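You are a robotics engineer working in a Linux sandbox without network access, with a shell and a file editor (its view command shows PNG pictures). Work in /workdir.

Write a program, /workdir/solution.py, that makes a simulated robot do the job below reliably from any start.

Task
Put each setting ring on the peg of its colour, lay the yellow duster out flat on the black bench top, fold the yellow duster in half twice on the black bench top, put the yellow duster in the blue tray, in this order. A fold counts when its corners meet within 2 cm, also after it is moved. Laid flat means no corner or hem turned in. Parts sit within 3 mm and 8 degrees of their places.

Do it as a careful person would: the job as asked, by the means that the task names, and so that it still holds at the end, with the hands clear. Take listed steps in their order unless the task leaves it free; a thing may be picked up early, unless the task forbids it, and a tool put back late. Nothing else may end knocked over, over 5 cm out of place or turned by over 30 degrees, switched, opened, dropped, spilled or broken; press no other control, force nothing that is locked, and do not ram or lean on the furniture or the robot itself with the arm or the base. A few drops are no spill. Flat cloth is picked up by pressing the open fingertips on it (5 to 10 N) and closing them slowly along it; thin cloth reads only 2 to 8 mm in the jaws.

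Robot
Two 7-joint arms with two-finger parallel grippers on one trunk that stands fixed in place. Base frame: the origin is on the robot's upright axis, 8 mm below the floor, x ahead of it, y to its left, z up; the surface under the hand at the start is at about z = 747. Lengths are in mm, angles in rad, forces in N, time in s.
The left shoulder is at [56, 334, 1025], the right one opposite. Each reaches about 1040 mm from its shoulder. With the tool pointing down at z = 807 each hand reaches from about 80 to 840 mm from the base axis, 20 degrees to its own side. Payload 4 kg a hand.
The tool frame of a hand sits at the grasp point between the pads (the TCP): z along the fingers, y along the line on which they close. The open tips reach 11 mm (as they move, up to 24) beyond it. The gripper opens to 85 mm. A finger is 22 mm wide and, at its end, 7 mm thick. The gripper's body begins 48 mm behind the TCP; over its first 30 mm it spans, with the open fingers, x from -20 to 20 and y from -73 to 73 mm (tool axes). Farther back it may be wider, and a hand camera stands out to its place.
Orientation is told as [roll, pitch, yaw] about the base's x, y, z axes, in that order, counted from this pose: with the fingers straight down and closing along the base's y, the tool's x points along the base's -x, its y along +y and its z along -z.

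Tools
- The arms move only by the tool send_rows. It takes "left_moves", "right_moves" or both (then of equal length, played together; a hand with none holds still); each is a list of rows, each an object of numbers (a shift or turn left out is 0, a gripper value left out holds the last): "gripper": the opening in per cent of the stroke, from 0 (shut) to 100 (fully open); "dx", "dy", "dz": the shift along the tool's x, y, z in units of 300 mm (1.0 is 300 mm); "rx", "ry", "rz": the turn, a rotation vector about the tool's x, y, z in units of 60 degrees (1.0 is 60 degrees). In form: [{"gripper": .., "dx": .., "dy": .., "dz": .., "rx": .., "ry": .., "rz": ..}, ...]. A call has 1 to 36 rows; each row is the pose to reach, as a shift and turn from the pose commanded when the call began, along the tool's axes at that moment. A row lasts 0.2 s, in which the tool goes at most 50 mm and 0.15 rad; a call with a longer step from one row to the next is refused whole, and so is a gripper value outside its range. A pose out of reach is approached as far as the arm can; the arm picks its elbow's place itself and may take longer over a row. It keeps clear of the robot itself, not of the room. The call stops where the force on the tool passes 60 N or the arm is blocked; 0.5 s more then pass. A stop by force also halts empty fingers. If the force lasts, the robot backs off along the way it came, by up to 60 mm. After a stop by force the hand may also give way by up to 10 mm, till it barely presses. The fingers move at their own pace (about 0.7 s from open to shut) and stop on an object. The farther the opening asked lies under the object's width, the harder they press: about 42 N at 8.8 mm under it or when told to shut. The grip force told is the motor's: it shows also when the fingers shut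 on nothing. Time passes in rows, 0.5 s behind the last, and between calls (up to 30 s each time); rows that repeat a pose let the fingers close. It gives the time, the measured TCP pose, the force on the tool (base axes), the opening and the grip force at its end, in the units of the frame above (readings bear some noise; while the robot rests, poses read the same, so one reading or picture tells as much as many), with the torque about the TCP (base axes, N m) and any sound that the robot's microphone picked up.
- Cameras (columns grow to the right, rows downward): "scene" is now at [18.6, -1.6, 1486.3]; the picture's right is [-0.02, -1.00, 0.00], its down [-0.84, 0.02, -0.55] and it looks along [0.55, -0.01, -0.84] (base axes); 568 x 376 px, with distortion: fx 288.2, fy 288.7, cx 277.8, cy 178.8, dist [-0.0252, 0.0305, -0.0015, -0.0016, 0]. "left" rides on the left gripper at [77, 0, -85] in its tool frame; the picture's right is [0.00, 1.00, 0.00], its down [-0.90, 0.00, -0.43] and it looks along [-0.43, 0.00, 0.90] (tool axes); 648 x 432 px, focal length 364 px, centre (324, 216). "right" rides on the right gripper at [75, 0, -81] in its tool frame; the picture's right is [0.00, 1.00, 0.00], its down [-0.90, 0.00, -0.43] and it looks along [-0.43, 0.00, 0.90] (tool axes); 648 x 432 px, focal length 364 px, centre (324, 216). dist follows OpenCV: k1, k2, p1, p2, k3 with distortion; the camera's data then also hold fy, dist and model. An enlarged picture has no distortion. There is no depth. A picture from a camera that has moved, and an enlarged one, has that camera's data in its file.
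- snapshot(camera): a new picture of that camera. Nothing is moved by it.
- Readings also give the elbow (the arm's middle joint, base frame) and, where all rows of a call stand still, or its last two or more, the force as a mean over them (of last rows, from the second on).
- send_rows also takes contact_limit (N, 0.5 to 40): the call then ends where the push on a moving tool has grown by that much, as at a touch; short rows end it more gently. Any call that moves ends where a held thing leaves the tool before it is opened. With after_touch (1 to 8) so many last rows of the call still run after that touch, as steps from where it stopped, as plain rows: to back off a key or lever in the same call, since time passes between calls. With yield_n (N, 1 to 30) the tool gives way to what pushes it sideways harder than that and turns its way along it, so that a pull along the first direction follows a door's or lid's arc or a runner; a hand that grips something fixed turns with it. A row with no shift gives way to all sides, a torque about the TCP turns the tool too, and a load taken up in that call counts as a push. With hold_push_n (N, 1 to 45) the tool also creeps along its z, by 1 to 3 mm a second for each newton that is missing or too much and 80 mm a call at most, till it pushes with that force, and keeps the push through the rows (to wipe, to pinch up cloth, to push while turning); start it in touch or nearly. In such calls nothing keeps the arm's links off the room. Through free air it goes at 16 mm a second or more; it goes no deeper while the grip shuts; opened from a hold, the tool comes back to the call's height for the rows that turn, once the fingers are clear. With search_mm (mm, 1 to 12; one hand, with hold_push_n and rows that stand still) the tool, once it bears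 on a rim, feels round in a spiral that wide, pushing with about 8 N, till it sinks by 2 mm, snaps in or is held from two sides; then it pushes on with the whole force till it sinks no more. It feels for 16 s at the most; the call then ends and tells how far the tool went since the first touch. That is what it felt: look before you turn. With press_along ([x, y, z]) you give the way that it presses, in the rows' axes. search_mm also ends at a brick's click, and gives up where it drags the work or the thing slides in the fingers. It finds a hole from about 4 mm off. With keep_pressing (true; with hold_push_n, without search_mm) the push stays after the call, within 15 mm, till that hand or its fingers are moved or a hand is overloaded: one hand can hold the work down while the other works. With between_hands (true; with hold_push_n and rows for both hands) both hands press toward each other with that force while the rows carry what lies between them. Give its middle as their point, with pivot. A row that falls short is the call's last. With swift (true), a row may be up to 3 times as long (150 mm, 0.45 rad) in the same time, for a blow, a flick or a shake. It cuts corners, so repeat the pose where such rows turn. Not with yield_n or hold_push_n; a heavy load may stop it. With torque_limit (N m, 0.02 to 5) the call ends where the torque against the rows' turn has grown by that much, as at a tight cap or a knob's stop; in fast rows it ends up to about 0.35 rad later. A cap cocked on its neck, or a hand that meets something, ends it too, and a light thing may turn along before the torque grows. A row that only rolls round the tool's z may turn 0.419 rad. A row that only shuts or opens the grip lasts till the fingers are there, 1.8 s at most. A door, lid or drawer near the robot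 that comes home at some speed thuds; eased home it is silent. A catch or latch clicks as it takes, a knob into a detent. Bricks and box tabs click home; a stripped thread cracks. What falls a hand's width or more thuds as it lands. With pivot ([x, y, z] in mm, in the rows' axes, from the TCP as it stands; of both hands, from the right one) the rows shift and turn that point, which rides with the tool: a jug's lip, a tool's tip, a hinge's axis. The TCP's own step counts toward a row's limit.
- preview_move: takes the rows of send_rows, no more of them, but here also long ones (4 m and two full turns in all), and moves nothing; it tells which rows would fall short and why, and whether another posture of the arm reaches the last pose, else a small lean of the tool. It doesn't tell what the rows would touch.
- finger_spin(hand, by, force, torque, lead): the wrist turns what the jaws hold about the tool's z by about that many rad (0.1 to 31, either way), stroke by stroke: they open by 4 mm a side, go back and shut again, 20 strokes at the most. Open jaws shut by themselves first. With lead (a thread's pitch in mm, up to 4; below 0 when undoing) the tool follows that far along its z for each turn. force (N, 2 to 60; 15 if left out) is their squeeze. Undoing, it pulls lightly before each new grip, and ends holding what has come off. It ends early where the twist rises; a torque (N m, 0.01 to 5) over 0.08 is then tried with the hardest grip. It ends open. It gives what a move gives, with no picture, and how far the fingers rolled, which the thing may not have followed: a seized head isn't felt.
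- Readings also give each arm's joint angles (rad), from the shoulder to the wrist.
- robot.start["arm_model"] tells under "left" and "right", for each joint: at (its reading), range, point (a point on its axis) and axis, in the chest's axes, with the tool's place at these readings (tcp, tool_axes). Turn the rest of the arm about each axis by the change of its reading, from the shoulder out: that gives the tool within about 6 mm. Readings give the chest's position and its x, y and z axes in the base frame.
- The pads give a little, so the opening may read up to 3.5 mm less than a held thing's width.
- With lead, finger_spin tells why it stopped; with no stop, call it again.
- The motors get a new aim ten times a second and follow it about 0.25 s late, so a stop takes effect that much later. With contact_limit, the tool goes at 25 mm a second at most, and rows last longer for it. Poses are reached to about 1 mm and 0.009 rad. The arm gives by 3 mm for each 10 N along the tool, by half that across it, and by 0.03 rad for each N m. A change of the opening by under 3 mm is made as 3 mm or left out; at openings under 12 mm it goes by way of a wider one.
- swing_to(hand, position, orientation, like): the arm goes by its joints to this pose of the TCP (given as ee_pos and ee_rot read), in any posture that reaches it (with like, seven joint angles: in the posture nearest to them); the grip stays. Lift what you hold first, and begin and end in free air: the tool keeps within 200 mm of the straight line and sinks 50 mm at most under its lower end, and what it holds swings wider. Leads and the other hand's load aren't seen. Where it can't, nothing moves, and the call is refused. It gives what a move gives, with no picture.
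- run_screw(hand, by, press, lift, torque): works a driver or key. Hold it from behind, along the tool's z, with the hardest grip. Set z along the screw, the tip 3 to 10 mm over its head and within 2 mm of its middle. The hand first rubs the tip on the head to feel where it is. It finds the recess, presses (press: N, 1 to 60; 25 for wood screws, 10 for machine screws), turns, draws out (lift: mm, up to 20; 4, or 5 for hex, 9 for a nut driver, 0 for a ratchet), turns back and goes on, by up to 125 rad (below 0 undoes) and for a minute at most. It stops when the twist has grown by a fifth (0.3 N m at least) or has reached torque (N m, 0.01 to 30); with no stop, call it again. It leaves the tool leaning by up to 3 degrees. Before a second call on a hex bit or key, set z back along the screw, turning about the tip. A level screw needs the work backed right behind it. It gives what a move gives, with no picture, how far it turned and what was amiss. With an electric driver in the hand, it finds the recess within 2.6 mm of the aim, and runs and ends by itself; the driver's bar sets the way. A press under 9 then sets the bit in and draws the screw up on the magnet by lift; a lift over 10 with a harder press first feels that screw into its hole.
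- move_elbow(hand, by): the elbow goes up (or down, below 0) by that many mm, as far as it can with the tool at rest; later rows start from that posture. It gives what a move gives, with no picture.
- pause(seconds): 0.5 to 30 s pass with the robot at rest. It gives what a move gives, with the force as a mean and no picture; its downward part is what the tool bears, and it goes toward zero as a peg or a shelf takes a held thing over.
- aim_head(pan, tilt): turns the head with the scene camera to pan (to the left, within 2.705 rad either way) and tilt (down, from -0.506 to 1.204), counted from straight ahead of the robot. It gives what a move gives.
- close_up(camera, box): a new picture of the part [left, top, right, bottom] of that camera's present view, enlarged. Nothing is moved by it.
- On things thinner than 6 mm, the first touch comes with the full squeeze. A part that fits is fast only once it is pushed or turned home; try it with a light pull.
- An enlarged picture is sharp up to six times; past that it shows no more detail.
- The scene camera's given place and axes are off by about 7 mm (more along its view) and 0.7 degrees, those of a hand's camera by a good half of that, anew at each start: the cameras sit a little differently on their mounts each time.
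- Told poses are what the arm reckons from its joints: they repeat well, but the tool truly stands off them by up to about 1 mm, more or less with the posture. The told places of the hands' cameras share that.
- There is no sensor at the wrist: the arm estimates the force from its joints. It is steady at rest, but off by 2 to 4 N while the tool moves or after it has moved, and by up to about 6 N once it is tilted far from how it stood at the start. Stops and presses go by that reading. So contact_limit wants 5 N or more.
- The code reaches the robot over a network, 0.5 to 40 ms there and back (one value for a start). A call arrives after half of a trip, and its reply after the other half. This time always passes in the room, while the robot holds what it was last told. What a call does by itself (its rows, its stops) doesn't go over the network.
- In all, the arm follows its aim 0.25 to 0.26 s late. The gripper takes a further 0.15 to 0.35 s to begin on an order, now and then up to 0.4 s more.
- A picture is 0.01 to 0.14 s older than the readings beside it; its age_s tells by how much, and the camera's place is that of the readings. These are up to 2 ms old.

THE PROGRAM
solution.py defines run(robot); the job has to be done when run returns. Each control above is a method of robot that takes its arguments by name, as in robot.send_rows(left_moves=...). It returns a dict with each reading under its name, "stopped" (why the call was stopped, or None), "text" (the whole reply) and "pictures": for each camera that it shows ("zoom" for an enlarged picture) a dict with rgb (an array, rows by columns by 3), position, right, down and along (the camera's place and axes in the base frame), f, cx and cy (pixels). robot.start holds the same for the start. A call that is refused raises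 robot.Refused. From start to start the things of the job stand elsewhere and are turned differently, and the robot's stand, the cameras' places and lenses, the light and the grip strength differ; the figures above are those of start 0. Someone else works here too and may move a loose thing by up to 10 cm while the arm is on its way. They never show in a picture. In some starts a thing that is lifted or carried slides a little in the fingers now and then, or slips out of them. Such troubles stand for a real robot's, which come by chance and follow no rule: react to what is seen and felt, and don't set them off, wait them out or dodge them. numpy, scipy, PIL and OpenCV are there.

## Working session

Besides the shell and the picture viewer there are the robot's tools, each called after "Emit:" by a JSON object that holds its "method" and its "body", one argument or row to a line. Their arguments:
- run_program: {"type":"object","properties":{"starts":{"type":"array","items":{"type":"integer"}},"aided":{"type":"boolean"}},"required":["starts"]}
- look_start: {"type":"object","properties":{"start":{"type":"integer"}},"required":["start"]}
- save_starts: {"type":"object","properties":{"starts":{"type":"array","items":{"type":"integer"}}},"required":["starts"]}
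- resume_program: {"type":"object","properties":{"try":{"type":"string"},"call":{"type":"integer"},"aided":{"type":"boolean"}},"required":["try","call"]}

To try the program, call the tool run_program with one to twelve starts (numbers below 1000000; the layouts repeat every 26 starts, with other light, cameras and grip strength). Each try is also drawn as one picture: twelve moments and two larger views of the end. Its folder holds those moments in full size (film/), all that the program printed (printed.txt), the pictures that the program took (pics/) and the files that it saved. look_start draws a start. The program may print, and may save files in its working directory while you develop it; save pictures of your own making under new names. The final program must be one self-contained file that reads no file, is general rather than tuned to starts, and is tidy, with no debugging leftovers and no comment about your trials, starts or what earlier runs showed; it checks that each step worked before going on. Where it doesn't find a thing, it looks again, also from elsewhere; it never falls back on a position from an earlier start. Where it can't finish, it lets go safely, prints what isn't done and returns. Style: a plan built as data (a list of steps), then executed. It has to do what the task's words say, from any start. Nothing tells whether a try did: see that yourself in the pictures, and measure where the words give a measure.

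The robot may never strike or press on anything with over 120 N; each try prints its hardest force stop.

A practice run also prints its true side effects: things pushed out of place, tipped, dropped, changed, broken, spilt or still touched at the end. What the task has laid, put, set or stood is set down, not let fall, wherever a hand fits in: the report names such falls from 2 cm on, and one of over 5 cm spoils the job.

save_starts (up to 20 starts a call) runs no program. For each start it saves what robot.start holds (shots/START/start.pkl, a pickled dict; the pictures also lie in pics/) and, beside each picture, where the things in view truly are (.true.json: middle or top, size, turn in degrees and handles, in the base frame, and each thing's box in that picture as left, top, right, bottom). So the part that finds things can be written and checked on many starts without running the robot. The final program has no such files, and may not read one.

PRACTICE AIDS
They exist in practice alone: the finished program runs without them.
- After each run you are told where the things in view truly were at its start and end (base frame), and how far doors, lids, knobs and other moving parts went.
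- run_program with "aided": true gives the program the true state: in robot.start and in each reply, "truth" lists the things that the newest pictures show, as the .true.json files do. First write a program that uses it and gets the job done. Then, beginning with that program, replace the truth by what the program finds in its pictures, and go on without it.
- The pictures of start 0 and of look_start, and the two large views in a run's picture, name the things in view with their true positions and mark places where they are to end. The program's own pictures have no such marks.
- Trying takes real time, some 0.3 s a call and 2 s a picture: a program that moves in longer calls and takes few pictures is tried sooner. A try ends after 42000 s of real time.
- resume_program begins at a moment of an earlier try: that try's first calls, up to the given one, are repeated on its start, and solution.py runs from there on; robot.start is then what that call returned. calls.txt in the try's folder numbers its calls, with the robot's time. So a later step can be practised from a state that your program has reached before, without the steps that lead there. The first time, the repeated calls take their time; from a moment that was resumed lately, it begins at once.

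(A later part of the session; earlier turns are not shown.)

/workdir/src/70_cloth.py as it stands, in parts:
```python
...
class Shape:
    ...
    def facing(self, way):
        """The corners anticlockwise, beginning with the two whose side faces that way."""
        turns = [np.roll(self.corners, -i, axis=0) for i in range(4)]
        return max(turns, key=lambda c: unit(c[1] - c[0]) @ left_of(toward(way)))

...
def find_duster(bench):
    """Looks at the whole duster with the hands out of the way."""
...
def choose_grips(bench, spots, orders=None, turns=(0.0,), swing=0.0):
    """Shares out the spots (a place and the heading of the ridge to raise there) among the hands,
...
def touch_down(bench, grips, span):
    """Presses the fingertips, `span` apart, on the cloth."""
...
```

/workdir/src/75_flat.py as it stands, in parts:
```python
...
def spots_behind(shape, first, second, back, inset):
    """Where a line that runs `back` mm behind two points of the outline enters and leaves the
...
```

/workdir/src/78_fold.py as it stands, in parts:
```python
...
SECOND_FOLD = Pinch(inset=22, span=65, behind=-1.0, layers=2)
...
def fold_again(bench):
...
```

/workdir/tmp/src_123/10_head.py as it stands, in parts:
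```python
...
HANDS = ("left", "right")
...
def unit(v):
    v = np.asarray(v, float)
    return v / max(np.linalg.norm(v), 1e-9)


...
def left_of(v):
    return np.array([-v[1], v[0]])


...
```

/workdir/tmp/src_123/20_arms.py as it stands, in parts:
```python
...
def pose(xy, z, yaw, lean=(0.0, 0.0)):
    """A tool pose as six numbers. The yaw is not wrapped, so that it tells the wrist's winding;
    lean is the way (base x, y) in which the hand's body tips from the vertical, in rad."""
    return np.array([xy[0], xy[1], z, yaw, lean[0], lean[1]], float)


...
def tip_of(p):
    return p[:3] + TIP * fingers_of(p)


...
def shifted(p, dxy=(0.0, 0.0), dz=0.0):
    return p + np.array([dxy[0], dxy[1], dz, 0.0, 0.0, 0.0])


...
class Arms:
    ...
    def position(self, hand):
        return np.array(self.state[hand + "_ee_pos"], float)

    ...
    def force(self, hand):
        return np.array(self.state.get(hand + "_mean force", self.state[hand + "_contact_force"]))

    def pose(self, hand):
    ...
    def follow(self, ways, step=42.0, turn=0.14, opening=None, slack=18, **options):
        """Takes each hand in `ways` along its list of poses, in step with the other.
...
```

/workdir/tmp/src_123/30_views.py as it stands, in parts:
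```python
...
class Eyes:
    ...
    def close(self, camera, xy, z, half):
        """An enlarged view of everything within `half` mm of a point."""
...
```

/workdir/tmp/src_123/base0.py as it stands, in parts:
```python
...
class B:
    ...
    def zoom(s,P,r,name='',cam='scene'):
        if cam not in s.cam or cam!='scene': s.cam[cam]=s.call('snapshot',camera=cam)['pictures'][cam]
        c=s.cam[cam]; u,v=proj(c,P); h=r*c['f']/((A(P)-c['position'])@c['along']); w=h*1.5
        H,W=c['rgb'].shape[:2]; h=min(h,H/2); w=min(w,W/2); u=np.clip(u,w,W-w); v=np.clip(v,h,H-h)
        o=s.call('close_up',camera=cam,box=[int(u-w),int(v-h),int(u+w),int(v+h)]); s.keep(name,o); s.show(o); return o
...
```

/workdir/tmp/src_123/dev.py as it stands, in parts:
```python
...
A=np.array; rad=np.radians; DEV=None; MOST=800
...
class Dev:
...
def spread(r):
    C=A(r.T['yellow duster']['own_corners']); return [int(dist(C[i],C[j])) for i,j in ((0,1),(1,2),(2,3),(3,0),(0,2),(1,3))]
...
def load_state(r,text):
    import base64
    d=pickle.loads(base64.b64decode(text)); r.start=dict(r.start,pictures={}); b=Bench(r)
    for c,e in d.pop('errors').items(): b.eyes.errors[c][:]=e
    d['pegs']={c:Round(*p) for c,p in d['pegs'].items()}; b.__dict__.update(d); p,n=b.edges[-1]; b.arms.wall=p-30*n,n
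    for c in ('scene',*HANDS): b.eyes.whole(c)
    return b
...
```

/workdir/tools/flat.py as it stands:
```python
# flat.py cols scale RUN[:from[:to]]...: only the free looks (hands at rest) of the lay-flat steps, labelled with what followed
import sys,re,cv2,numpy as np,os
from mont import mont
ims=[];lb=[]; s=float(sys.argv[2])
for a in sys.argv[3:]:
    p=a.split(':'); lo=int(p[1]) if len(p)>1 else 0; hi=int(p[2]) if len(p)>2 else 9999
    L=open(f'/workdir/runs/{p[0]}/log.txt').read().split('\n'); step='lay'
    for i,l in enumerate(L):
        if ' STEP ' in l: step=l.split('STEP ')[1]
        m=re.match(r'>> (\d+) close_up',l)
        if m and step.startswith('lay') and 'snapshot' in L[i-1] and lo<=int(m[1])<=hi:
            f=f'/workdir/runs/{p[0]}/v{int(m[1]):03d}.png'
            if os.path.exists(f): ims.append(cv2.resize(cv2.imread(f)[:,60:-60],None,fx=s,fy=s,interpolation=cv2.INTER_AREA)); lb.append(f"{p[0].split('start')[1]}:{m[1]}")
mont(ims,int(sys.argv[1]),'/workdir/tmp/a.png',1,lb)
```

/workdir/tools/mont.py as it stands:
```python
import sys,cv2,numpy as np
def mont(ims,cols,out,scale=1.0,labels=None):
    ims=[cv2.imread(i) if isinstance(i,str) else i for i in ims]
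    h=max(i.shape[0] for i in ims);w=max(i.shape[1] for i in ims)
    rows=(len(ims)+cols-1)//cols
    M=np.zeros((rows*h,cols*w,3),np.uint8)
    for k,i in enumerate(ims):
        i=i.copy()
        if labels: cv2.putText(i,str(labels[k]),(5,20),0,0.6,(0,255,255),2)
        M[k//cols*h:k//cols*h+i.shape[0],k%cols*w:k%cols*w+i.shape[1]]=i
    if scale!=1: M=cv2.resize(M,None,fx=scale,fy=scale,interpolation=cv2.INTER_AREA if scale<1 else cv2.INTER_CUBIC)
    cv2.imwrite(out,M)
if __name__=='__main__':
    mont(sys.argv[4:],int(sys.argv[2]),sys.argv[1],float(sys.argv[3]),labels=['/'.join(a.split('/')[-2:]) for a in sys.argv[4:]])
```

View /workdir/tmp/a.png

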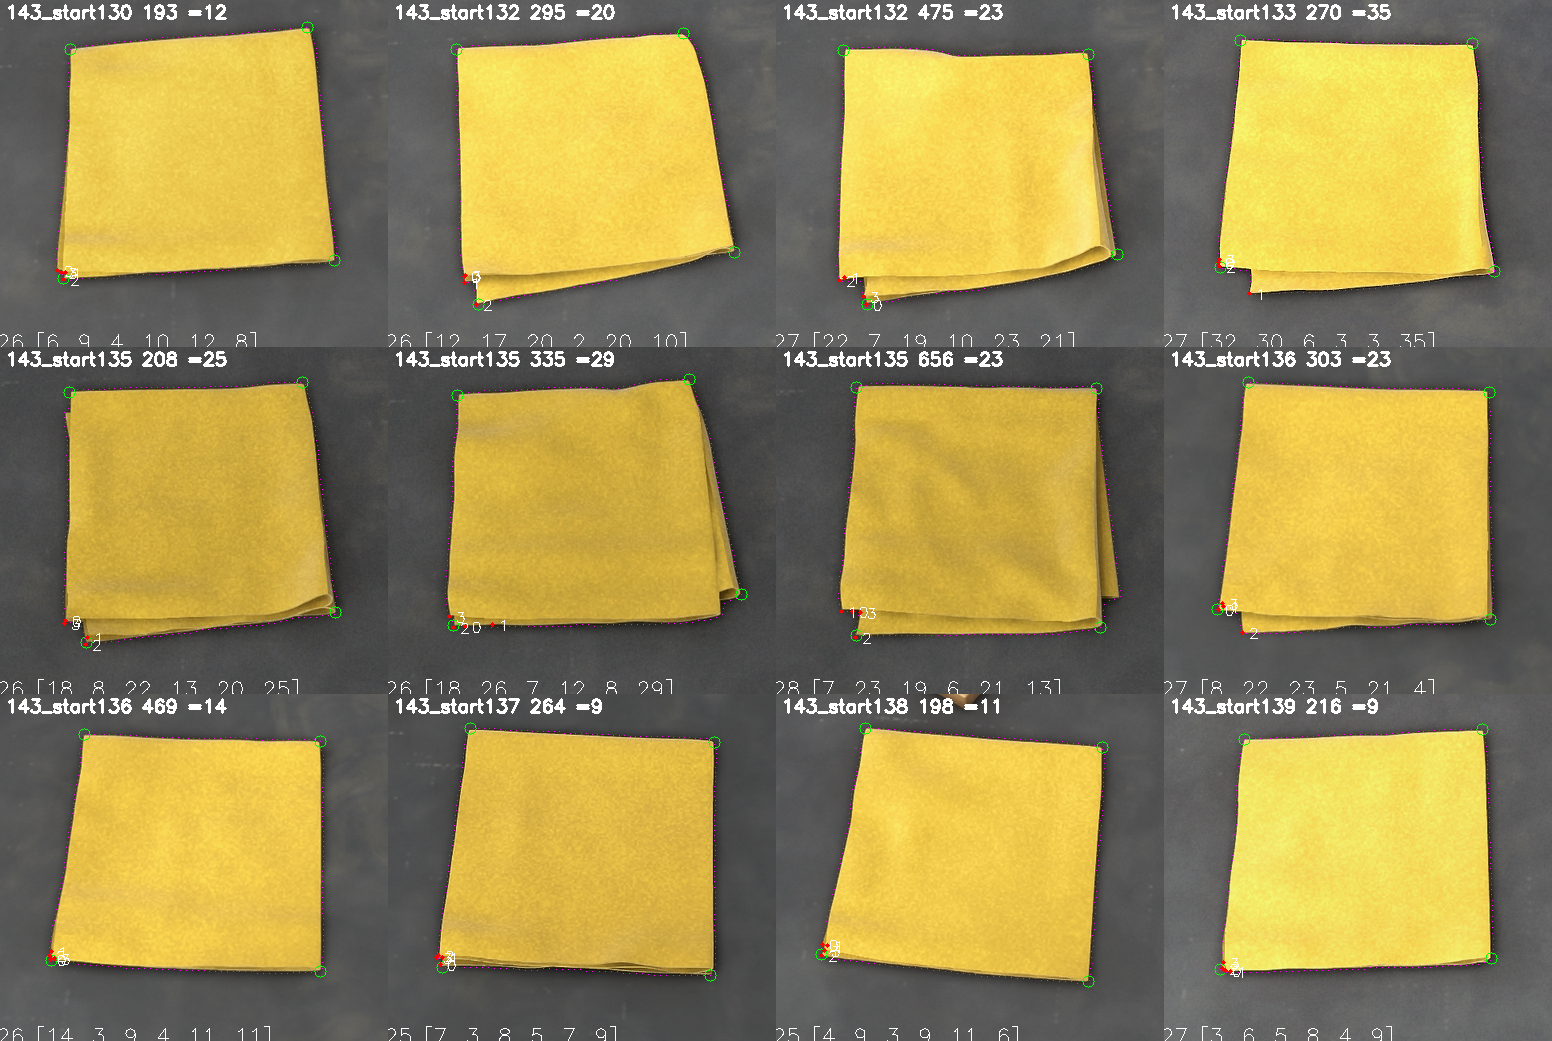

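```bash
cd /workdir && export PYTHONPATH=$PYTHONPATH:tools && python3 tools/flat.py 9 0.42 143_start134:120:480; cat tmp/pinch_exp.py
```

```text
from types import SimpleNamespace
k=variant(); o=SimpleNamespace(**{**dict(span=68,off=0,press=PRESS,stepw=9,seed=None,until=0,up=5),**V[k]})
shape=find_duster(b); C0=A(r.T['yellow duster']['own_corners'])
middle, ahead, _, width = shape.frame(0); L=left_of(ahead)
far=(C0[:,:2]-middle)@ahead>0; inner=np.isin(range(4),INNER)
order=[np.flatnonzero((far==x)&(inner==y))[0] for x,y in((0,0),(0,1),(1,1),(1,0))]
true_mid=C0[order[1:3],:2].mean(0)
mid={'left':middle + ((true_mid-middle)@ahead+o.off-1) * ahead,'right':middle+((C0[:,:2].mean(0)-middle)@ahead-1)*ahead}
grips = choose_grips(b, [(mid['left'] + (width/2-31)*L, heading(L)),(mid['right'] - (width/2-31)*L, heading(L))])
def moved(tag):
    b.eyes.whole('scene'); p=arms.pose('left'); s=arms.state
    print(tag,((r.C-C0[:,:2])@ahead)[order].round(),'w',[arms.width(h) for h in HANDS],'aim',round((tip_of(p)[:2]-true_mid)@ahead,1),end=' | ')
    SHOW(b.eyes.close('left',tip_of(p)[:2]+20*L,b.z+10,45))
print(V[k]); span=o.span; first=o.seed[0] if o.seed else span
b.go({h: shifted(p, dz=50) for h, p in grips.items()},opening=first)
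for hand in grips: arms.raise_elbow(hand)
arms.follow({h: [shifted(p, dz=30), shifted(p, dz=2)] for h, p in grips.items()}, step=5, contact_limit=9)
if o.seed:
    arms.grip(grips,first,first,*o.seed,hold_push_n=o.press)
    arms.rise(grips,14); span-=o.seed[0]-o.seed[-1]; arms.grip(grips,span); moved('seed')
    arms.follow({h: [p] for h, p in grips.items()}, step=5, contact_limit=9)
ws=np.arange(span, 12, -o.stepw)
if o.until:
    arms.grip(grips,span,span,*np.linspace(span,o.until,1+round((span-o.until)/o.stepw)), hold_push_n=o.press); moved('half')
    arms.follow({h:[shifted(p,dz=o.up)] for h,p in grips.items()}); arms.grip(grips,o.until/2,0,0); moved('shut')
else: arms.grip(grips,span,span,span,*ws, 0, 0, hold_push_n=o.press); moved('shut')
arms.rise(HANDS,185,step=30); arms.call('pause',seconds=0.5); b.eyes.whole('scene')
C=A(r.T['yellow duster']['own_corners'])[order]; D=np.c_[-C[:,2],C[:,:2]@L]; D-=D[3]
print('RES',[arms.width(h) for h in HANDS],D[:3].round().tolist(),round(np.linalg.norm(D[:,None]-D,axis=2).max()))
```

View /workdir/tmp/a.png

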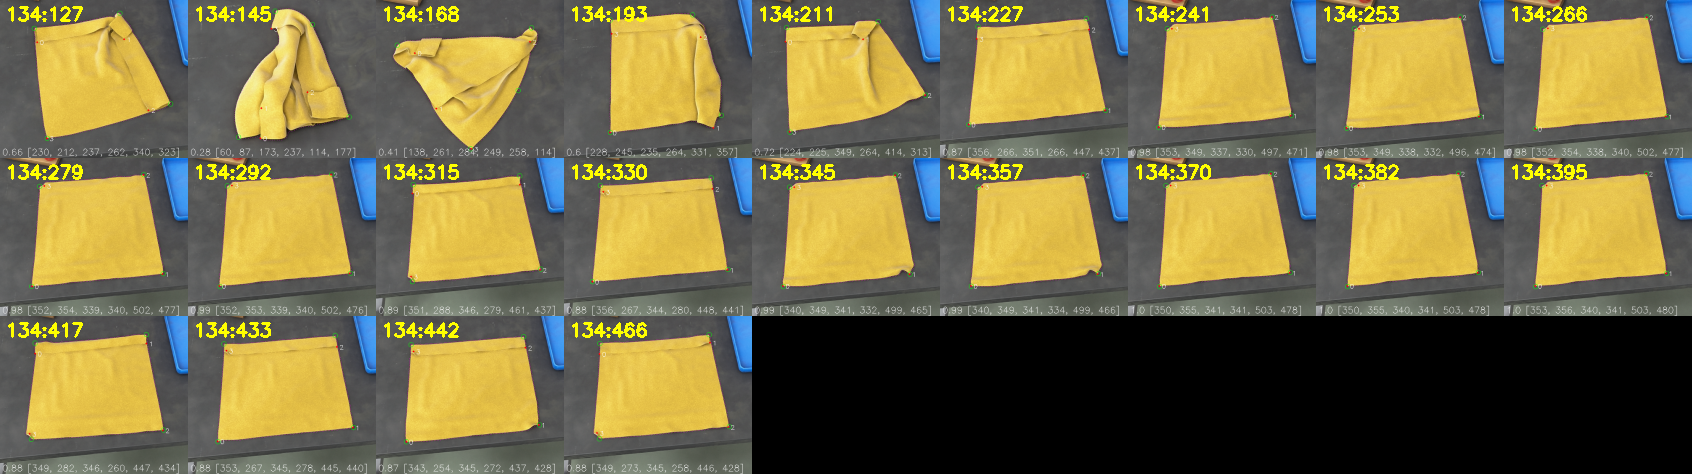

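```bash
cd /workdir && export PYTHONPATH=$PYTHONPATH:tools && python3 tools/flat.py 10 0.36 143_start133:270:800 143_start135:335:640 143_start132:476:730; cp tmp/a.png tmp/b.png; python3 -c "
import cv2,numpy as np
a=cv2.imread('runs/143_start134/v292.png')[20:120,100:250];b=cv2.imread('runs/143_start134/v417.png')[240:340,80:230]
cv2.imwrite('tmp/a.png',cv2.resize(np.hstack([a,b]),None,fx=4,fy=4,interpolation=cv2.INTER_CUBIC))"; grep -E '^#(292|417) ' runs/143_start134/log.txt
```

```text
#292 TRUE 0.99 [352, 353, 339, 340, 502, 476] [[276, 221, 738], [312, -130, 738], [664, -99, 740], [616, 237, 738]]
#292   rect [354.  356.4 357.8 342.7] misfit 9.91 blunt 19.68 wavy 14.53 area 1.04
#292   rect [354.  356.4 357.8 342.7] misfit 9.91 blunt 19.68 wavy 14.53 area 1.04
#292   hem 180.0 354.05 14.03 17.25 2.0
#292   hem 180.0 354.05 14.03 17.25 2.0
#292   hem 90.0 342.69 35.43 14.03 3.42
#292   hem -90.0 356.44 17.25 11.71 4.74
#292   grips ('left', [308.2, 215.2], [96.2, -0. ,  0. ]) ('right', [ 344.7, -122.8], [276.2,   0. ,  -0. ]) 124.0
#417 TRUE 0.88 [349, 282, 346, 260, 447, 434] [[553, 248, 739], [589, -100, 744], [308, -127, 738], [294, 219, 748]]
#417   hem 180.0 344.98 41.69 11.25 3.58
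#417   grips ('left', [323.1, 220.8], [94.3, -0. ,  0. ]) ('right', [ 348.6, -117.3], [274.3,   0. ,  -0. ]) 123.0
```

View /workdir/tmp/a.png

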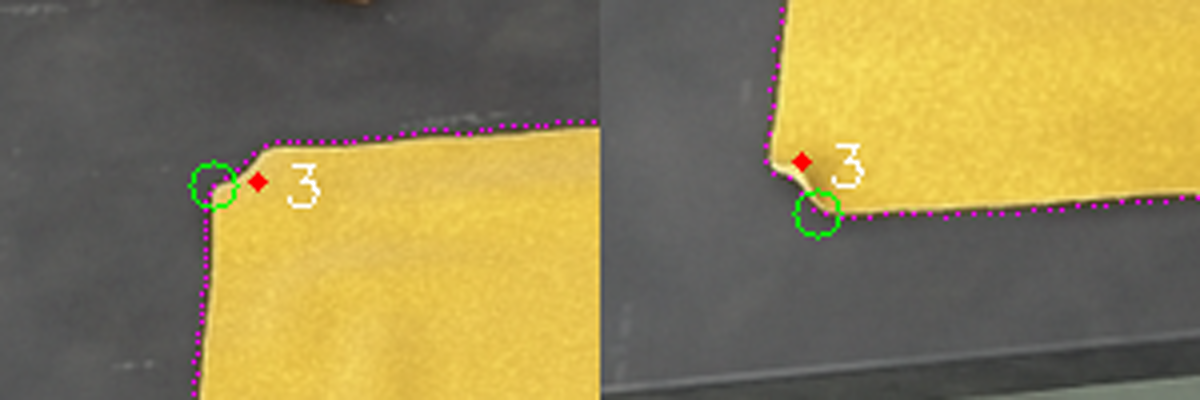

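View /workdir/tmp/b.png

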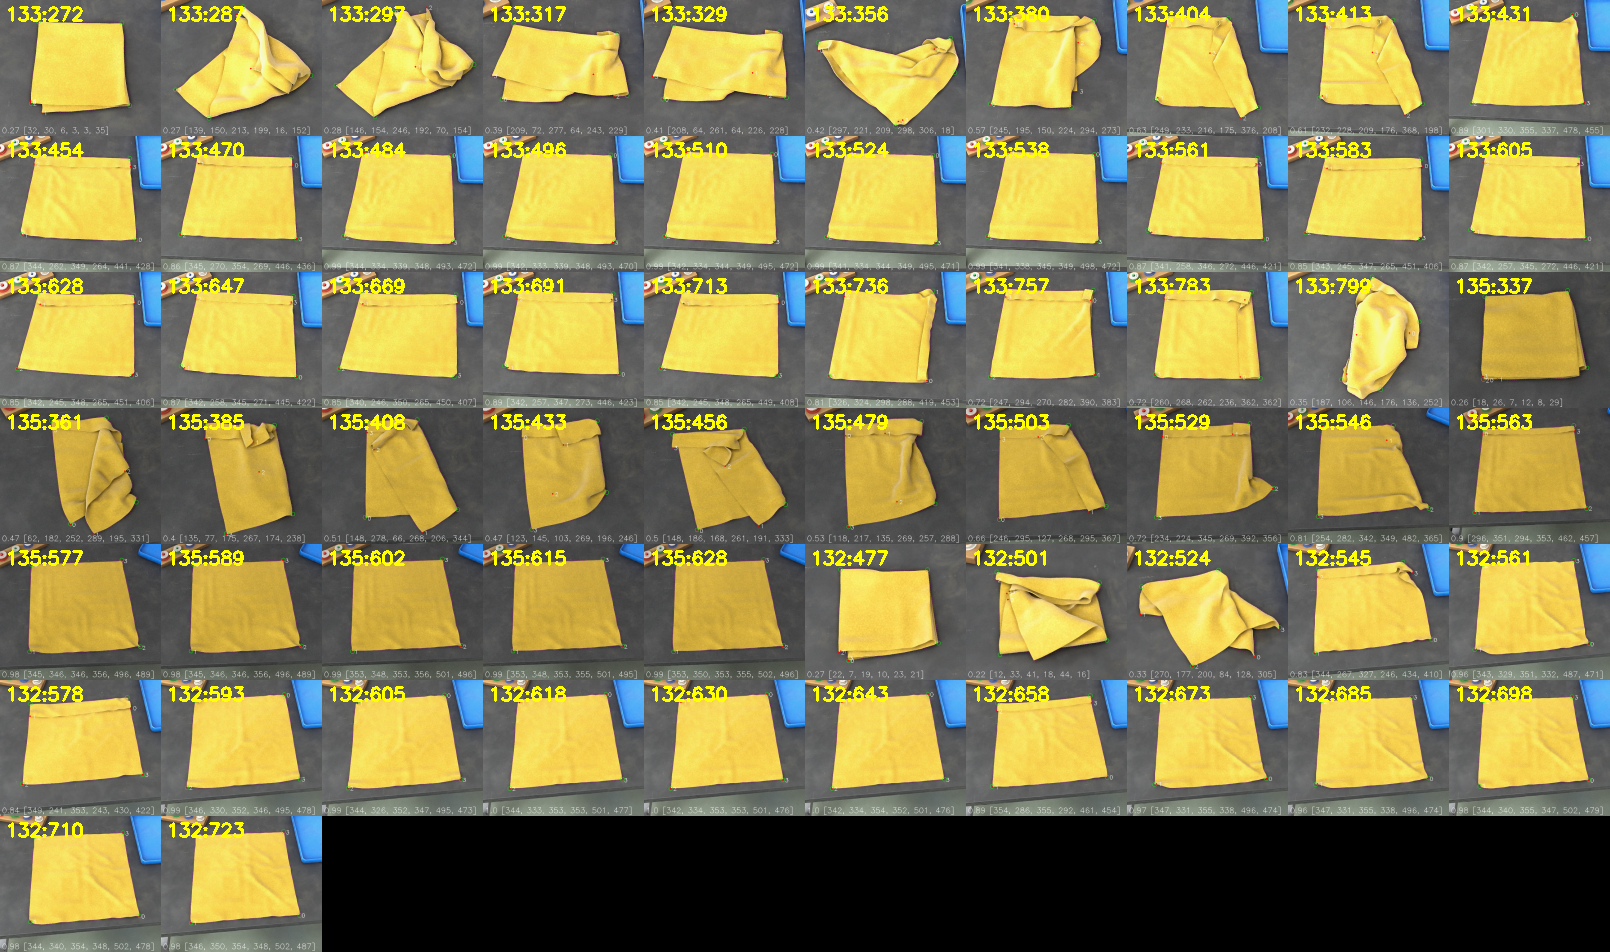

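```bash
cd /workdir && export PYTHONPATH=$PYTHONPATH:tools && sed -n '312,318p' runs/143_start134/calls.txt; ls runs/143_start13[0-9]/state*; cat > tools/mres.py <<'E'
# mres.py RUN:CALL ... < body  (gets r, b, arms, KEY, k = number of this resume of that state)
import sys,glob,re,subprocess
S={}
for a in sys.argv[1:]:
    run,n=a.split(':'); n=int(n); d=f'/workdir/runs/{run}'
    f=[f for f in sorted(glob.glob(d+'/state*.txt')) if int(f[-7:-4])<=n][-1]
    t=[float(m[2]) for l in open(d+'/log.txt') if (m:=re.match(r'>> (\d+) .*? t([\d.]+)',l)) and int(m[1])<=n][-1]
    S[a]=(t,open(f).read())
print({k:v[0] for k,v in S.items()})
head=f'''STATES={S!r}
def run(robot):
    import os
    r=Dev(robot,False); KEY=min(STATES,key=lambda k:abs(STATES[k][0]+0.7-r.start['t'])); b=bench=load_state(r,STATES[KEY][1]); arms=b.arms
    for k in range(100):
        try: os.close(os.open(f'/tmp/variant_{{KEY}}_{{k}}',os.O_CREAT|os.O_EXCL)); break
        except FileExistsError: pass
    print(KEY,k)
'''
subprocess.run(['/workdir/tools/exp.sh'],input=head+''.join('    '+l for l in sys.stdin),text=True)
E
cat src/20_arms.py | sed -n '/^class Arms/,$p'; nproc
```

```text
312 656.5 s move_elbow
313 659.7 s send_rows
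314 659.7 s snapshot
315 659.8 s close_up
316 664.1 s send_rows
317 666.8 s send_rows
318 666.9 s close_up
runs/143_start130/state103.txt
runs/143_start130/state167.txt
runs/143_start130/state180.txt
runs/143_start130/state193.txt
runs/143_start132/state136.txt
runs/143_start132/state195.txt
runs/143_start132/state207.txt
runs/143_start132/state209.txt
runs/143_start132/state268.txt
runs/143_start132/state282.txt
runs/143_start132/state295.txt
runs/143_start132/state311.txt
runs/143_start132/state448.txt
runs/143_start132/state462.txt
runs/143_start132/state475.txt
runs/143_start132/state723.txt
runs/143_start132/state736.txt
runs/143_start133/state132.txt
runs/143_start133/state145.txt
runs/143_start133/state155.txt
runs/143_start133/state244.txt
runs/143_start133/state257.txt
runs/143_start133/state270.txt
runs/143_start133/state285.txt
runs/143_start133/state295.txt
runs/143_start133/state327.txt
runs/143_start133/state411.txt
runs/143_start133/state711.txt
runs/143_start133/state797.txt
runs/143_start134/state101.txt
runs/143_start134/state143.txt
runs/143_start134/state440.txt
runs/143_start134/state742.txt
runs/143_start135/state105.txt
runs/143_start135/state181.txt
runs/143_start135/state195.txt
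runs/143_start135/state208.txt
runs/143_start135/state308.txt
runs/143_start135/state322.txt
runs/143_start135/state335.txt
runs/143_start135/state628.txt
runs/143_start135/state642.txt
runs/143_start135/state656.txt
runs/143_start136/state104.txt
runs/143_start136/state277.txt
runs/143_start136/state290.txt
runs/143_start136/state303.txt
runs/143_start136/state341.txt
runs/143_start136/state442.txt
runs/143_start136/state456.txt
runs/143_start136/state469.txt
runs/143_start137/state104.txt
runs/143_start137/state151.txt
runs/143_start137/state179.txt
runs/143_start137/state238.txt
runs/143_start137/state251.txt
runs/143_start137/state264.txt
runs/143_start138/state105.txt
runs/143_start138/state171.txt
runs/143_start138/state184.txt
runs/143_start138/state198.txt
runs/143_start139/state102.txt
runs/143_start139/state190.txt
runs/143_start139/state203.txt
runs/143_start139/state216.txt
class Arms:
    """Moves the hands through poses given in the base frame."""

    def __init__(self, robot):
        self.robot = robot
        self.state = robot.start
        self.wall = np.array([0.0, -600.0]), np.array([0.0, 1.0])

    def wall_room(self, p):
        """How far a hand at this pose stays from the wall beside the bench."""
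        point, inward = self.wall
        return ((hand_balls(p)[:, :2] - point) @ inward - HAND_BALLS[:, 3]).min()

    def call(self, control, **arguments):
        try:
            self.state = getattr(self.robot, control)(**arguments)
        except self.robot.Refused as refusal:
            raise Setback(f"{control} was refused: {refusal}")
        return self.state

    def position(self, hand):
        return np.array(self.state[hand + "_ee_pos"], float)

    def axes(self, hand):
        return Rotation.from_euler("xyz", self.state[hand + "_ee_rot"]).as_matrix() @ FINGERS_DOWN

    def width(self, hand):
        return self.state[hand + "_width"]

    def holds(self, hand):
        return self.width(hand) >= EMPTY and (self.width(hand) < 12 or self.state[hand + "_finger_force"] > 8)

    def force(self, hand):
        return np.array(self.state.get(hand + "_mean force", self.state[hand + "_contact_force"]))

    def pose(self, hand):
        place, axes = self.position(hand), self.axes(hand)
        back = -axes[:, 2]
        lean = unit(back[:2]) * np.arccos(np.clip(back[2], -1, 1))
        upright = Rotation.from_rotvec([lean[1], -lean[0], 0.0]).as_matrix() @ axes
        roll = self.state[hand + "_joint angles"][6]
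        rough = easy_yaw(hand, place) + (roll if hand == "right" else -roll)
        return pose(place, place[2], rough + wrap(heading(-upright[:, 0]) - rough), lean)

    def row(self, hand, target, opening):
        axes = self.axes(hand)
        shift = axes.T @ (target[:3] - self.position(hand)) / 300
        turn = Rotation.from_matrix(axes.T @ axes_of(target)).as_rotvec() / (np.pi / 3)
        row = dict(zip(("dx", "dy", "dz", "rx", "ry", "rz"), map(float, [*shift, *turn])))
        if opening is not None:
            row["gripper"] = float(np.clip(100 * opening / STROKE, 0, 100))
        return row

    def raise_elbow(self, hand, sides=(-1, 1)):
        """Raises an elbow that has swung down to one of these sides (1 is the left)."""
        swing = self.state[hand + "_elbow"][1] - posture(hand, self.pose(hand))[1][1]
        if abs(swing) > 45 and np.sign(swing) in sides:
            with contextlib.suppress(Setback):
                self.call("move_elbow", hand=hand, by=250)

    def follow(self, ways, step=42.0, turn=0.14, opening=None, slack=18, **options):
        """Takes each hand in `ways` along its list of poses, in step with the other.
        Returns why the motion was stopped, or None."""
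        hands = list(ways)
        for hand in hands:
            if max(abs(p[1] - self.position(hand)[1]) for p in ways[hand]) > 60:
                self.raise_elbow(hand, [np.sign(SHOULDER[hand][1])])
        knots = np.array([[self.pose(h), *ways[h]] for h in hands]).transpose(1, 0, 2)
        if any(self.wall_room(p) < min(self.wall_room(here) - 3, 0) for knot in knots for p, here in zip(knot, knots[0])):
            raise Setback("the hand would come too near to the wall")
        track = []
        for a, b in zip(knots, knots[1:]):
            rows = max(np.linalg.norm((b - a)[:, :3], axis=1).max() / step,
                       np.linalg.norm((b - a)[:, 3:], axis=1).max() / turn, 1)
            track.extend(np.linspace(a, b, int(np.ceil(rows)) + 1)[1:])
        for first in range(0, len(track), 36):
            part = track[first:first + 36]
            moves = {h + "_moves": [self.row(h, p[i], opening) for p in part]
                     for i, h in enumerate(hands)}
            stopped = self.call("send_rows", **moves, **options)["stopped"]
            if stopped and "contact_limit" in options:
                return stopped
            if stopped:
                raise Setback(stopped)
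            for i, h in enumerate(hands):
                miss = self.pose(h) - part[-1][i]
                if max(np.linalg.norm(miss[:3]), 180 * np.linalg.norm(miss[3:])) > slack:
                    raise Setback(f"the {h} hand fell short of its pose")
            if first + 36 < len(track):
                rest = {h: [p[i] for p in track[first + 36:]] for i, h in enumerate(hands)}
                return self.follow(rest, step * 1.01, turn * 1.01, opening, slack, **options)
        return None

    def move(self, hand, *poses, **options):
        return self.follow({hand: poses}, **options)

    def settle(self, targets, within=0.4):
        """Corrects the small errors that a move leaves."""
        for _ in range(3):
            off = {h: [p] for h, p in targets.items() if dist(self.position(h), p[:3]) > within}
            if not off:
                return
            self.follow(off)

    def rise(self, hands, by, **options):
        return self.follow({h: [shifted(self.pose(h), dz=by)] for h in hands}, **options)

    def grip(self, hands, *openings, **options):
        rows = [{"gripper": float(np.clip(100 * w / STROKE, 0, 100))} for w in openings]
        return self.call("send_rows", **{h + "_moves": rows for h in hands}, **options)

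2
```

```bash
cd /workdir && export PYTHONPATH=$PYTHONPATH:tools && cat > tmp/ear_exp.py <<'E'
if '134' in KEY or KEY.endswith(':484'):
    shape=find_duster(b); print(spread(r))
    for up,back in V[k]:
        ends = shape.facing(np.pi)[:2]; inward = left_of(unit(ends[1] - ends[0]))
        grips = choose_grips(bench, spots_behind(shape, *ends, back, 44))
        touch_down(bench, grips, 0)
        down = {hand: arms.pose(hand) for hand in HANDS}
        out={h: -left_of(inward) * np.sign((ends.mean(axis=0) - p[:2]) @ left_of(inward)) for h,p in down.items()}
        arms.follow({h:[shifted(p,dz=up+2),shifted(p,dz=up),shifted(p,40*out[h]-(back-6)*inward,dz=up)] for h,p in down.items()},step=6)
        zoom(b,'left',tip_of(arms.pose('left'))[:2],50); print(spread(r),[arms.position(h)[2]-down[h][2] for h in HANDS],[arms.force(h) for h in HANDS])
        arms.follow({h:[shifted(arms.pose(h),dz=d) for d in (-up-1,-up-1,-up-1,18)] for h in HANDS})
        shape=find_duster(b); print(up,back,spread(r),A(r.T['yellow duster']['own_corners']).astype(int).tolist())
else:
    globals()['SECOND_FOLD']=SECOND_FOLD._replace(**W[k]); print(W[k])
    try: fold_again(b)
    except Setback as e: print(e)
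    print(spread(r))
E
{ echo "V=[[(1.2,8),(0.3,8)],[(1.5,40),(0.5,40)]]; W=[dict(inset=31,span=68),dict(inset=38,span=68)]"; cat tmp/ear_exp.py; } | python3 tools/mres.py 143_start134:318 143_start135:195 143_start133:257 143_start136:290
```

```text
{'143_start134:318': 666.8, '143_start135:195': 334.4, '143_start133:257': 470.7, '143_start136:290': 555.0}
```

Emit:
{"method": "resume_program", "body": {
  "try": "143_start134",
  "call": 318,
  "aided": true
}}

```text
start 134: the program ran to its end; ended at 715 s after 28 calls; force stops 0; side effects: none; picture: runs/144_start134/film.png
truly, at the start (base frame, mm): wooden peg stand middle [756.0, 307.0, 756.0], turned -103.0 degrees; white-banded setting ring middle [636.0, 167.0, 744.0], turned 34.0 degrees; blue-banded setting ring middle [582.0, 121.0, 744.0], turned -87.0 degrees; green-banded setting ring middle [509.0, 41.0, 744.0], turned 97.0 degrees; red-banded setting ring middle [538.0, 317.0, 744.0], turned -87.0 degrees; yellow duster middle [734.0, -12.0, 759.0], its own corners [[618.0, 13.0, 738.0], [682.0, -128.0, 738.0], [766.0, 18.0, 794.0], [691.0, 137.0, 759.0]], 22% lying open; black bench top top [691.0, -23.0, 737.0], turned -84.0 degrees; tray top [611.0, -299.0, 741.0], turned -86.0 degrees; blue tray middle [611.0, -299.0, 750.0], turned -86.0 degrees
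truly, at the end (base frame, mm): wooden peg stand middle [756.0, 307.0, 756.0], turned -103.0 degrees; white-banded setting ring middle [776.0, 390.0, 762.0], turned 96.0 degrees; blue-banded setting ring middle [764.0, 342.0, 762.0], turned -25.0 degrees; green-banded setting ring middle [752.0, 288.0, 762.0], turned 167.0 degrees; red-banded setting ring middle [738.0, 229.0, 762.0], turned -53.0 degrees; yellow duster middle [381.0, -68.0, 744.0], its own corners [[377.0, 58.0, 743.0], [551.0, -53.0, 749.0], [396.0, -301.0, 738.0], [345.0, -187.0, 764.0]], 55% lying open; black bench top top [691.0, -23.0, 737.0], turned -84.0 degrees; tray top [611.0, -299.0, 741.0], turned -86.0 degrees; blue tray middle [611.0, -299.0, 750.0], turned -86.0 degrees; brass thumb nut middle [376.0, 724.0, 745.0], turned -84.0 degrees; orange rubber stop middle [510.0, 687.0, 746.0], turned -84.0 degrees
143_start134:318 0
[351, 288, 345, 279, 460, 437]
[352, 284, 351, 278, 455, 445] [0.0, 0.0] [array([ 0.9, -2.4,  3. ]), array([-0.6,  2.8,  2.2])]
1.2 8 [353, 290, 343, 277, 456, 442] [[539, 260, 741], [568, -92, 743], [278, -115, 738], [263, 228, 749]]
[351, 288, 360, 273, 463, 442] [0.10000000000002274, 0.2999999999999545] [array([  1.3, -13.4,   2.8]), array([-0.1, 15.1,  1.5])]
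0.3 8 [206, 292, 127, 247, 359, 246] [[377, 58, 743], [551, -53, 749], [396, -301, 738], [345, -187, 764]]
```

Emit:
{"method": "resume_program", "body": {
  "try": "143_start135",
  "call": 195,
  "aided": true
}}

```text
start 135: the program ran to its end; ended at 365 s after 16 calls; force stops 0; side effects: none; picture: runs/145_start135/film.png
truly, at the start (base frame, mm): wooden peg stand middle [687.0, 196.0, 763.0], turned 122.0 degrees; white-banded setting ring middle [386.0, 174.0, 751.0], turned -158.0 degrees; blue-banded setting ring middle [613.0, -3.0, 751.0], turned -176.0 degrees; green-banded setting ring middle [560.0, 192.0, 751.0], turned -94.0 degrees; red-banded setting ring middle [574.0, 353.0, 751.0], turned 134.0 degrees; yellow duster middle [712.0, -58.0, 762.0], its own corners [[628.0, -46.0, 745.0], [660.0, -179.0, 744.0], [759.0, -29.0, 744.0], [649.0, 37.0, 744.0]], 25% lying open; black bench top top [658.0, -97.0, 744.0], turned -88.0 degrees; tray top [694.0, -447.0, 748.0], turned -123.0 degrees; blue tray middle [694.0, -447.0, 756.0], turned -123.0 degrees
truly, at the end (base frame, mm): wooden peg stand middle [686.0, 197.0, 763.0], turned 122.0 degrees; white-banded setting ring middle [732.0, 125.0, 769.0], turned -155.0 degrees; blue-banded setting ring middle [705.0, 167.0, 769.0], turned -171.0 degrees; green-banded setting ring middle [675.0, 213.0, 769.0], turned -95.0 degrees; red-banded setting ring middle [644.0, 264.0, 769.0], turned 119.0 degrees; yellow duster middle [398.0, 12.0, 748.0], its own corners [[309.0, 93.0, 757.0], [309.0, 86.0, 748.0], [311.0, 92.0, 747.0], [315.0, 96.0, 744.0]], 26% lying open; black bench top top [658.0, -97.0, 744.0], turned -88.0 degrees; tray top [694.0, -447.0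, 748.0], turned -123.0 degrees; brass thumb nut middle [397.0, 671.0, 752.0], turned -88.0 degrees; blue push knob middle [390.0, 741.0, 757.0], turned -88.0 degrees
143_start135:195 0
{'inset': 31, 'span': 68}
[11, 6, 6, 14, 10, 12]
```

```bash
cd /workdir; ls -la --time-style=full-iso runs | tail -3; grep -E '^#|stopped' runs/143_start131/log.txt | sed -n '14,40p' | cut -c1-220; ls runs/143_start131/pics | grep png | sed -n 22,62p | tr '\n' ' '; sed -n '/^def find_rings/,/^def ring_pose/p' src/60_rings.py
```

```text
drwxr-xr-x   4 agent agent  4096 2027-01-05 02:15:40.543944630 +0000 143_start139
drwxr-xr-x   4 agent agent  4096 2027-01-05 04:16:55.004292395 +0000 144_start134
drwxr-xr-x   4 agent agent  4096 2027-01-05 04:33:29.584339942 +0000 145_start135
#52 slide [-0.2 -0.1  0.2] [-0.4 -1.  -0.1]
#55 STEP put the blue ring on its peg
#59 blue ([355.2, 321. ], 14.72, 4.15, 'blue') (0.1, 3.82, 2.89)
#62 width 29.7 [ 0.3 -0.5] -0.08 0.82
>> 63 send_ 17 1s t99.5 | l [410.9, 289.0, 815.6] y-150 F[-1.1, 0.5, 0.3] w19.6 e271 j-0.6 stopped in row 5 (left hand): the held thing left the tool; the commanded pose is now the measured one
#63 SETBACK stopped in row 5 (left hand): the held thing left the tool; the commanded pose is now the measured one
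#64 STEP put the blue ring on its peg
#67 stand [220.   63.7] [218.2  64.7] [ 0.9 -2.1]
#111 stray [352.9 323.1] [30.2 17.9] 303.2
#139 SETBACK no loose blue ring was found
#139 STEP put the blue ring on its peg
#142 stand [220.5  65.9] [218.2  64.7] [-0.2 -1.4]
#187 stray [337.9 339.6] [30.2 16.7] 325.36
#215 SETBACK no loose blue ring was found
#215 STEP put the blue ring on its peg
#218 stand [220.4  65.2] [218.2  64.7] [ 0.8 -1.6]
#265 stray [329.2 351.7] [32.  19.1] 340.25
#292 SETBACK no loose blue ring was found
#292 STEP put the blue ring on its peg
#295 stand [220.4  65.5] [218.2  64.7] [ 0.5 -1.3]
#341 stray [317.6 370. ] [32.7 17.4] 361.84
#369 SETBACK no loose blue ring was found
#369 STEP put the blue ring on its peg
#372 stand [220.8  65.8] [218.2  64.7] [ 1. -1.]
#417 stray [307.5 389. ] [32.9 16.9] 383.12
#444 SETBACK no loose blue ring was found
#444 STEP put the blue ring on its peg
053_left.png 056_left.png 059_left.png 068_left.png 071_left.png 073_left.png 077_left.png 083_left.png 086_left.png 089_zoom.png 090_zoom.png 091_zoom.png 092_zoom.png 093_zoom.png 094_zoom.png 096_left.png 100_left.png 104_left.png 108_left.png 111_right.png 115_right.png 119_left.png 121_left.png 124_left.png 126_zoom.png 127_zoom.png 128_zoom.png 129_zoom.png 132_left.png 135_left.png 140_zoom.png 141_zoom.png 142_zoom.png 143_zoom.png 144_zoom.png 145_zoom.png 147_left.png 151_left.png 154_left.png 158_left.png 162_right.png def find_rings(bench, colours=COLOURS):
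    """Looks over the bench till the loose rings of these colours are found."""
    missing = set(colours)
    for view, xy in bench.search():
        for ring in rings_in(bench, view, xy, 270, 1.6):
            if ring.colour in missing:
                bench.rings[ring.colour] = ring, view, view.pixels(ring.xy, bench.z + RING_HEIGHT)
                bench.outlines[ring.colour] = circle(ring.xy, ring.radius)
                bench.radii[ring.colour] = ring.radius
                missing.discard(ring.colour)
        if not missing:
            return
    raise Setback(f"no loose {' or '.join(sorted(missing))} ring was found")


def ring_pose(xy, foot, yaw, lean):
```

```bash
cd /workdir && ls runs/144_start134/*.png; python3 -c "
import cv2,numpy as np,glob
f=sorted(glob.glob('runs/144_start134/w*.png'))+['runs/143_start131/pics/121_left.png']
ims=[cv2.resize(cv2.imread(x),(540,360)) for x in f]
cv2.imwrite('tmp/a.png',np.hstack(ims))"; sed -n '1,/^class Arms/p' src/20_arms.py; sed -n '/^def ring_pose/,/^def sits_on_peg/p' src/60_rings.py | head -50
```

```text
runs/144_start134/film.png
runs/144_start134/v006.png
runs/144_start134/v016.png
runs/144_start134/v028.png
runs/144_start134/w012.png
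runs/144_start134/w022.png

# ---------------------------------------------------------------------------------------------
# Moving the arms
# ---------------------------------------------------------------------------------------------

def pose(xy, z, yaw, lean=(0.0, 0.0)):
    """A tool pose as six numbers. The yaw is not wrapped, so that it tells the wrist's winding;
    lean is the way (base x, y) in which the hand's body tips from the vertical, in rad."""
    return np.array([xy[0], xy[1], z, yaw, lean[0], lean[1]], float)


def axes_of(p):
    tip_over = Rotation.from_rotvec([-p[5], p[4], 0.0])
    return (tip_over * Rotation.from_euler("z", p[3])).as_matrix() @ FINGERS_DOWN


def fingers_of(p):
    """The way in which the fingers point."""
    lean = np.hypot(p[4], p[5])
    return -np.array([*(p[4:] * np.sinc(lean / np.pi)), np.cos(lean)])


def tip_of(p):
    return p[:3] + TIP * fingers_of(p)


def tip_pose(xy, z, yaw, lean=(0.0, 0.0)):
    """The pose that has the shut fingertips at xy, z."""
    p = pose(xy, z, yaw, lean)
    p[:3] -= TIP * fingers_of(p)
    return p


def shifted(p, dxy=(0.0, 0.0), dz=0.0):
    return p + np.array([dxy[0], dxy[1], dz, 0.0, 0.0, 0.0])


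def nearer_hand(xy):
    return min(HANDS, key=lambda hand: dist(SHOULDER[hand], xy))


def easy_yaw(hand, xy):
    """The yaw at which the wrist is in the middle of its range."""
    return np.pi + heading(np.asarray(xy)[:2] - SHOULDER[hand])


def wound(hand, xy, yaw):
    """The same yaw, counted so that it lies in the wrist's range."""
    middle = easy_yaw(hand, xy)
    return middle + wrap(yaw - middle)


def posture(hand, p):
    """Where the shoulder, the raised elbow and the wrist are at this pose."""
    shoulder = np.array([*SHOULDER[hand], SHOULDER_HEIGHT])
    wrist = p[:3] - HAND_LENGTH * fingers_of(p)
    reach, line = dist(wrist, shoulder), unit(wrist - shoulder)
    along = np.clip((FOREARM ** 2 + reach ** 2 - UPPER_ARM ** 2) / (2 * FOREARM * reach), -1, 1)
    forearm = along * line - np.sqrt(1 - along ** 2) * unit(UP - line[2] * line)
    return shoulder, wrist - FOREARM * forearm, wrist


def ease(hand, p):
    """Roughly by how many mm the arm stays within its limits at this pose."""
    shoulder, elbow, wrist = posture(hand, p)
    reach = dist(wrist, shoulder)
    bend = np.arccos(np.clip(unit(wrist - elbow) @ unit(p[:3] - wrist), -1, 1))
    twist = abs(p[3] - easy_yaw(hand, wrist))
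    return min(reach - 230, 728 - reach, 300 * (1.98 - bend), 150 * (2.95 - twist),
               ELBOW_ROOM - abs(elbow[1]), REACH_ACROSS + p[1] * np.sign(shoulder[1]))


def hand_balls(p):
    return p[:3] + HAND_BALLS[:, :3] @ axes_of(p).T


def apart(poses):
    """Roughly how many mm of room two arms leave each other at these poses."""
    if len(poses) < 2:
        return np.inf

    def balls(hand):
        p = poses[hand]
        shoulder, elbow, wrist = posture(hand, p)
        on_arm = [*np.linspace(wrist, elbow, 5), *np.linspace(elbow, shoulder, 5)[1:]]
        return np.array([*hand_balls(p), *on_arm]), np.r_[HAND_BALLS[:, 3], ARM_RADII]

    (left, sizes), (right, _) = balls("left"), balls("right")
    return (np.linalg.norm(left[:, None] - right, axis=2) - sizes[:, None] - sizes).min()


def comfort(margin):
    """A score for a margin in mm: 0 where it is ample, falling steeply as it runs out."""
    return np.minimum(margin - 30, 0) + 5 * np.minimum(margin - 10, 0)


def within_reach(hand, xy, z, yaw, lean):
    """A pose with the fingertips at xy, z, turned and leant as little otherwise than asked as the
    arm needs. Returns its score and the pose."""
    easy, choices = easy_yaw(hand, xy), []
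    turned = np.clip(yaw, easy - 2.7, easy + 2.7)
    for extra in (0, 0.15, -0.15, 0.3, -0.3, 0.45, 0.6, 0.75, 0.9, 1.05):
        p = tip_pose(xy, z, turned, lean + extra * unit(SHOULDER[hand] - xy))
        score = comfort(ease(hand, p))
        choices.append((score - 40 * abs(extra) - 60 * abs(turned - yaw), p))
        if score == 0:
            break
    return max(choices, key=lambda choice: choice[0])


class Arms:
def ring_pose(xy, foot, yaw, lean):
    """The pose in which the pads are round a ring that stands at xy on the level `foot`."""
    return tip_pose(xy - 5 * np.sin(lean) * toward(yaw), foot + 1.5 + 11 * np.sin(lean), yaw,
                    lean * toward(yaw))


def choose_hold(hand, radius, take, put):
    """How to hold a ring so that the arm reaches, and the fingers have room, where it is taken and
    where it is put; each of these is a place, its level and the outlines in the way there."""
    def best_yaw(lean, xy, foot, obstacles):
        def merit(yaw):
            fingers = [xy + side * (radius + out) * left_of(toward(yaw))
                       for side in (-1, 1) for out in (12, 32)]
            p = ring_pose(xy, foot, yaw, lean)
            reach = min(ease(hand, p), ease(hand, shifted(p, dz=CLEAR_HEIGHT)))
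            return (min(reach, 45) + 5 * min(reach, 10) + 3 * min(gap(obstacles, fingers), 25)
                    - 2 * abs(yaw - easy_yaw(hand, xy)))

        return max((merit(yaw), yaw) for yaw in easy_yaw(hand, xy) + np.linspace(-2.7, 2.7, 55))

    holds = []
    for lean in np.arange(0, 0.8, 0.1):
        (taking, take_yaw), (putting, put_yaw) = best_yaw(lean, *take), best_yaw(lean, *put)
        holds.append((taking + putting - 25 * lean, Hold(lean, take_yaw, put_yaw)))
    return max(holds)[1]


def hover_over_ring(bench, colour):
    """Brings the open fingers over the ring, following it if it has been moved."""
    hand, top = bench.ring_hand, bench.z + RING_HEIGHT
    ring, first_view, pixel = bench.rings.pop(colour)
    del bench.outlines[colour]
    peg = (bench.pegs[colour].xy, bench.z + BLOCK_HEIGHT,
           [circle(p.xy, p.radius - 4) for c, p in bench.pegs.items() if c != colour])
    high = True
    for _ in range(8):
        if high:
            hold = choose_hold(hand, ring.radius, (ring.xy, bench.z, bench.others()), peg)
        over = ring_pose(ring.xy, bench.z + (95 if high else 30), hold.take_yaw, hold.lean)
        direct = dist(bench.arms.position(hand)[:2], over[:2]) < 20
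        bench.go({hand: over}, 0 if direct else CLEAR_HEIGHT, opening=2 * ring.radius + 16)
        view = bench.eyes.whole(hand)
        near = rings_in(bench, view, ring.xy, 150, 2.5)
        rim = rim_near(Plan(view, ring.xy, 40, top, 4), ring.xy, ring.radius, 3.0)
        same = [r for r in near if r.colour == colour or dist(r.xy, ring.xy) < 15]
        same = [r for r in same + [rim] * (rim.support > 0.6) if abs(r.radius - ring.radius) < 1]
        for other in near:
            if other.colour in bench.rings:
                bench.outlines[other.colour] = circle(other.xy, other.radius)
        if not same:
```

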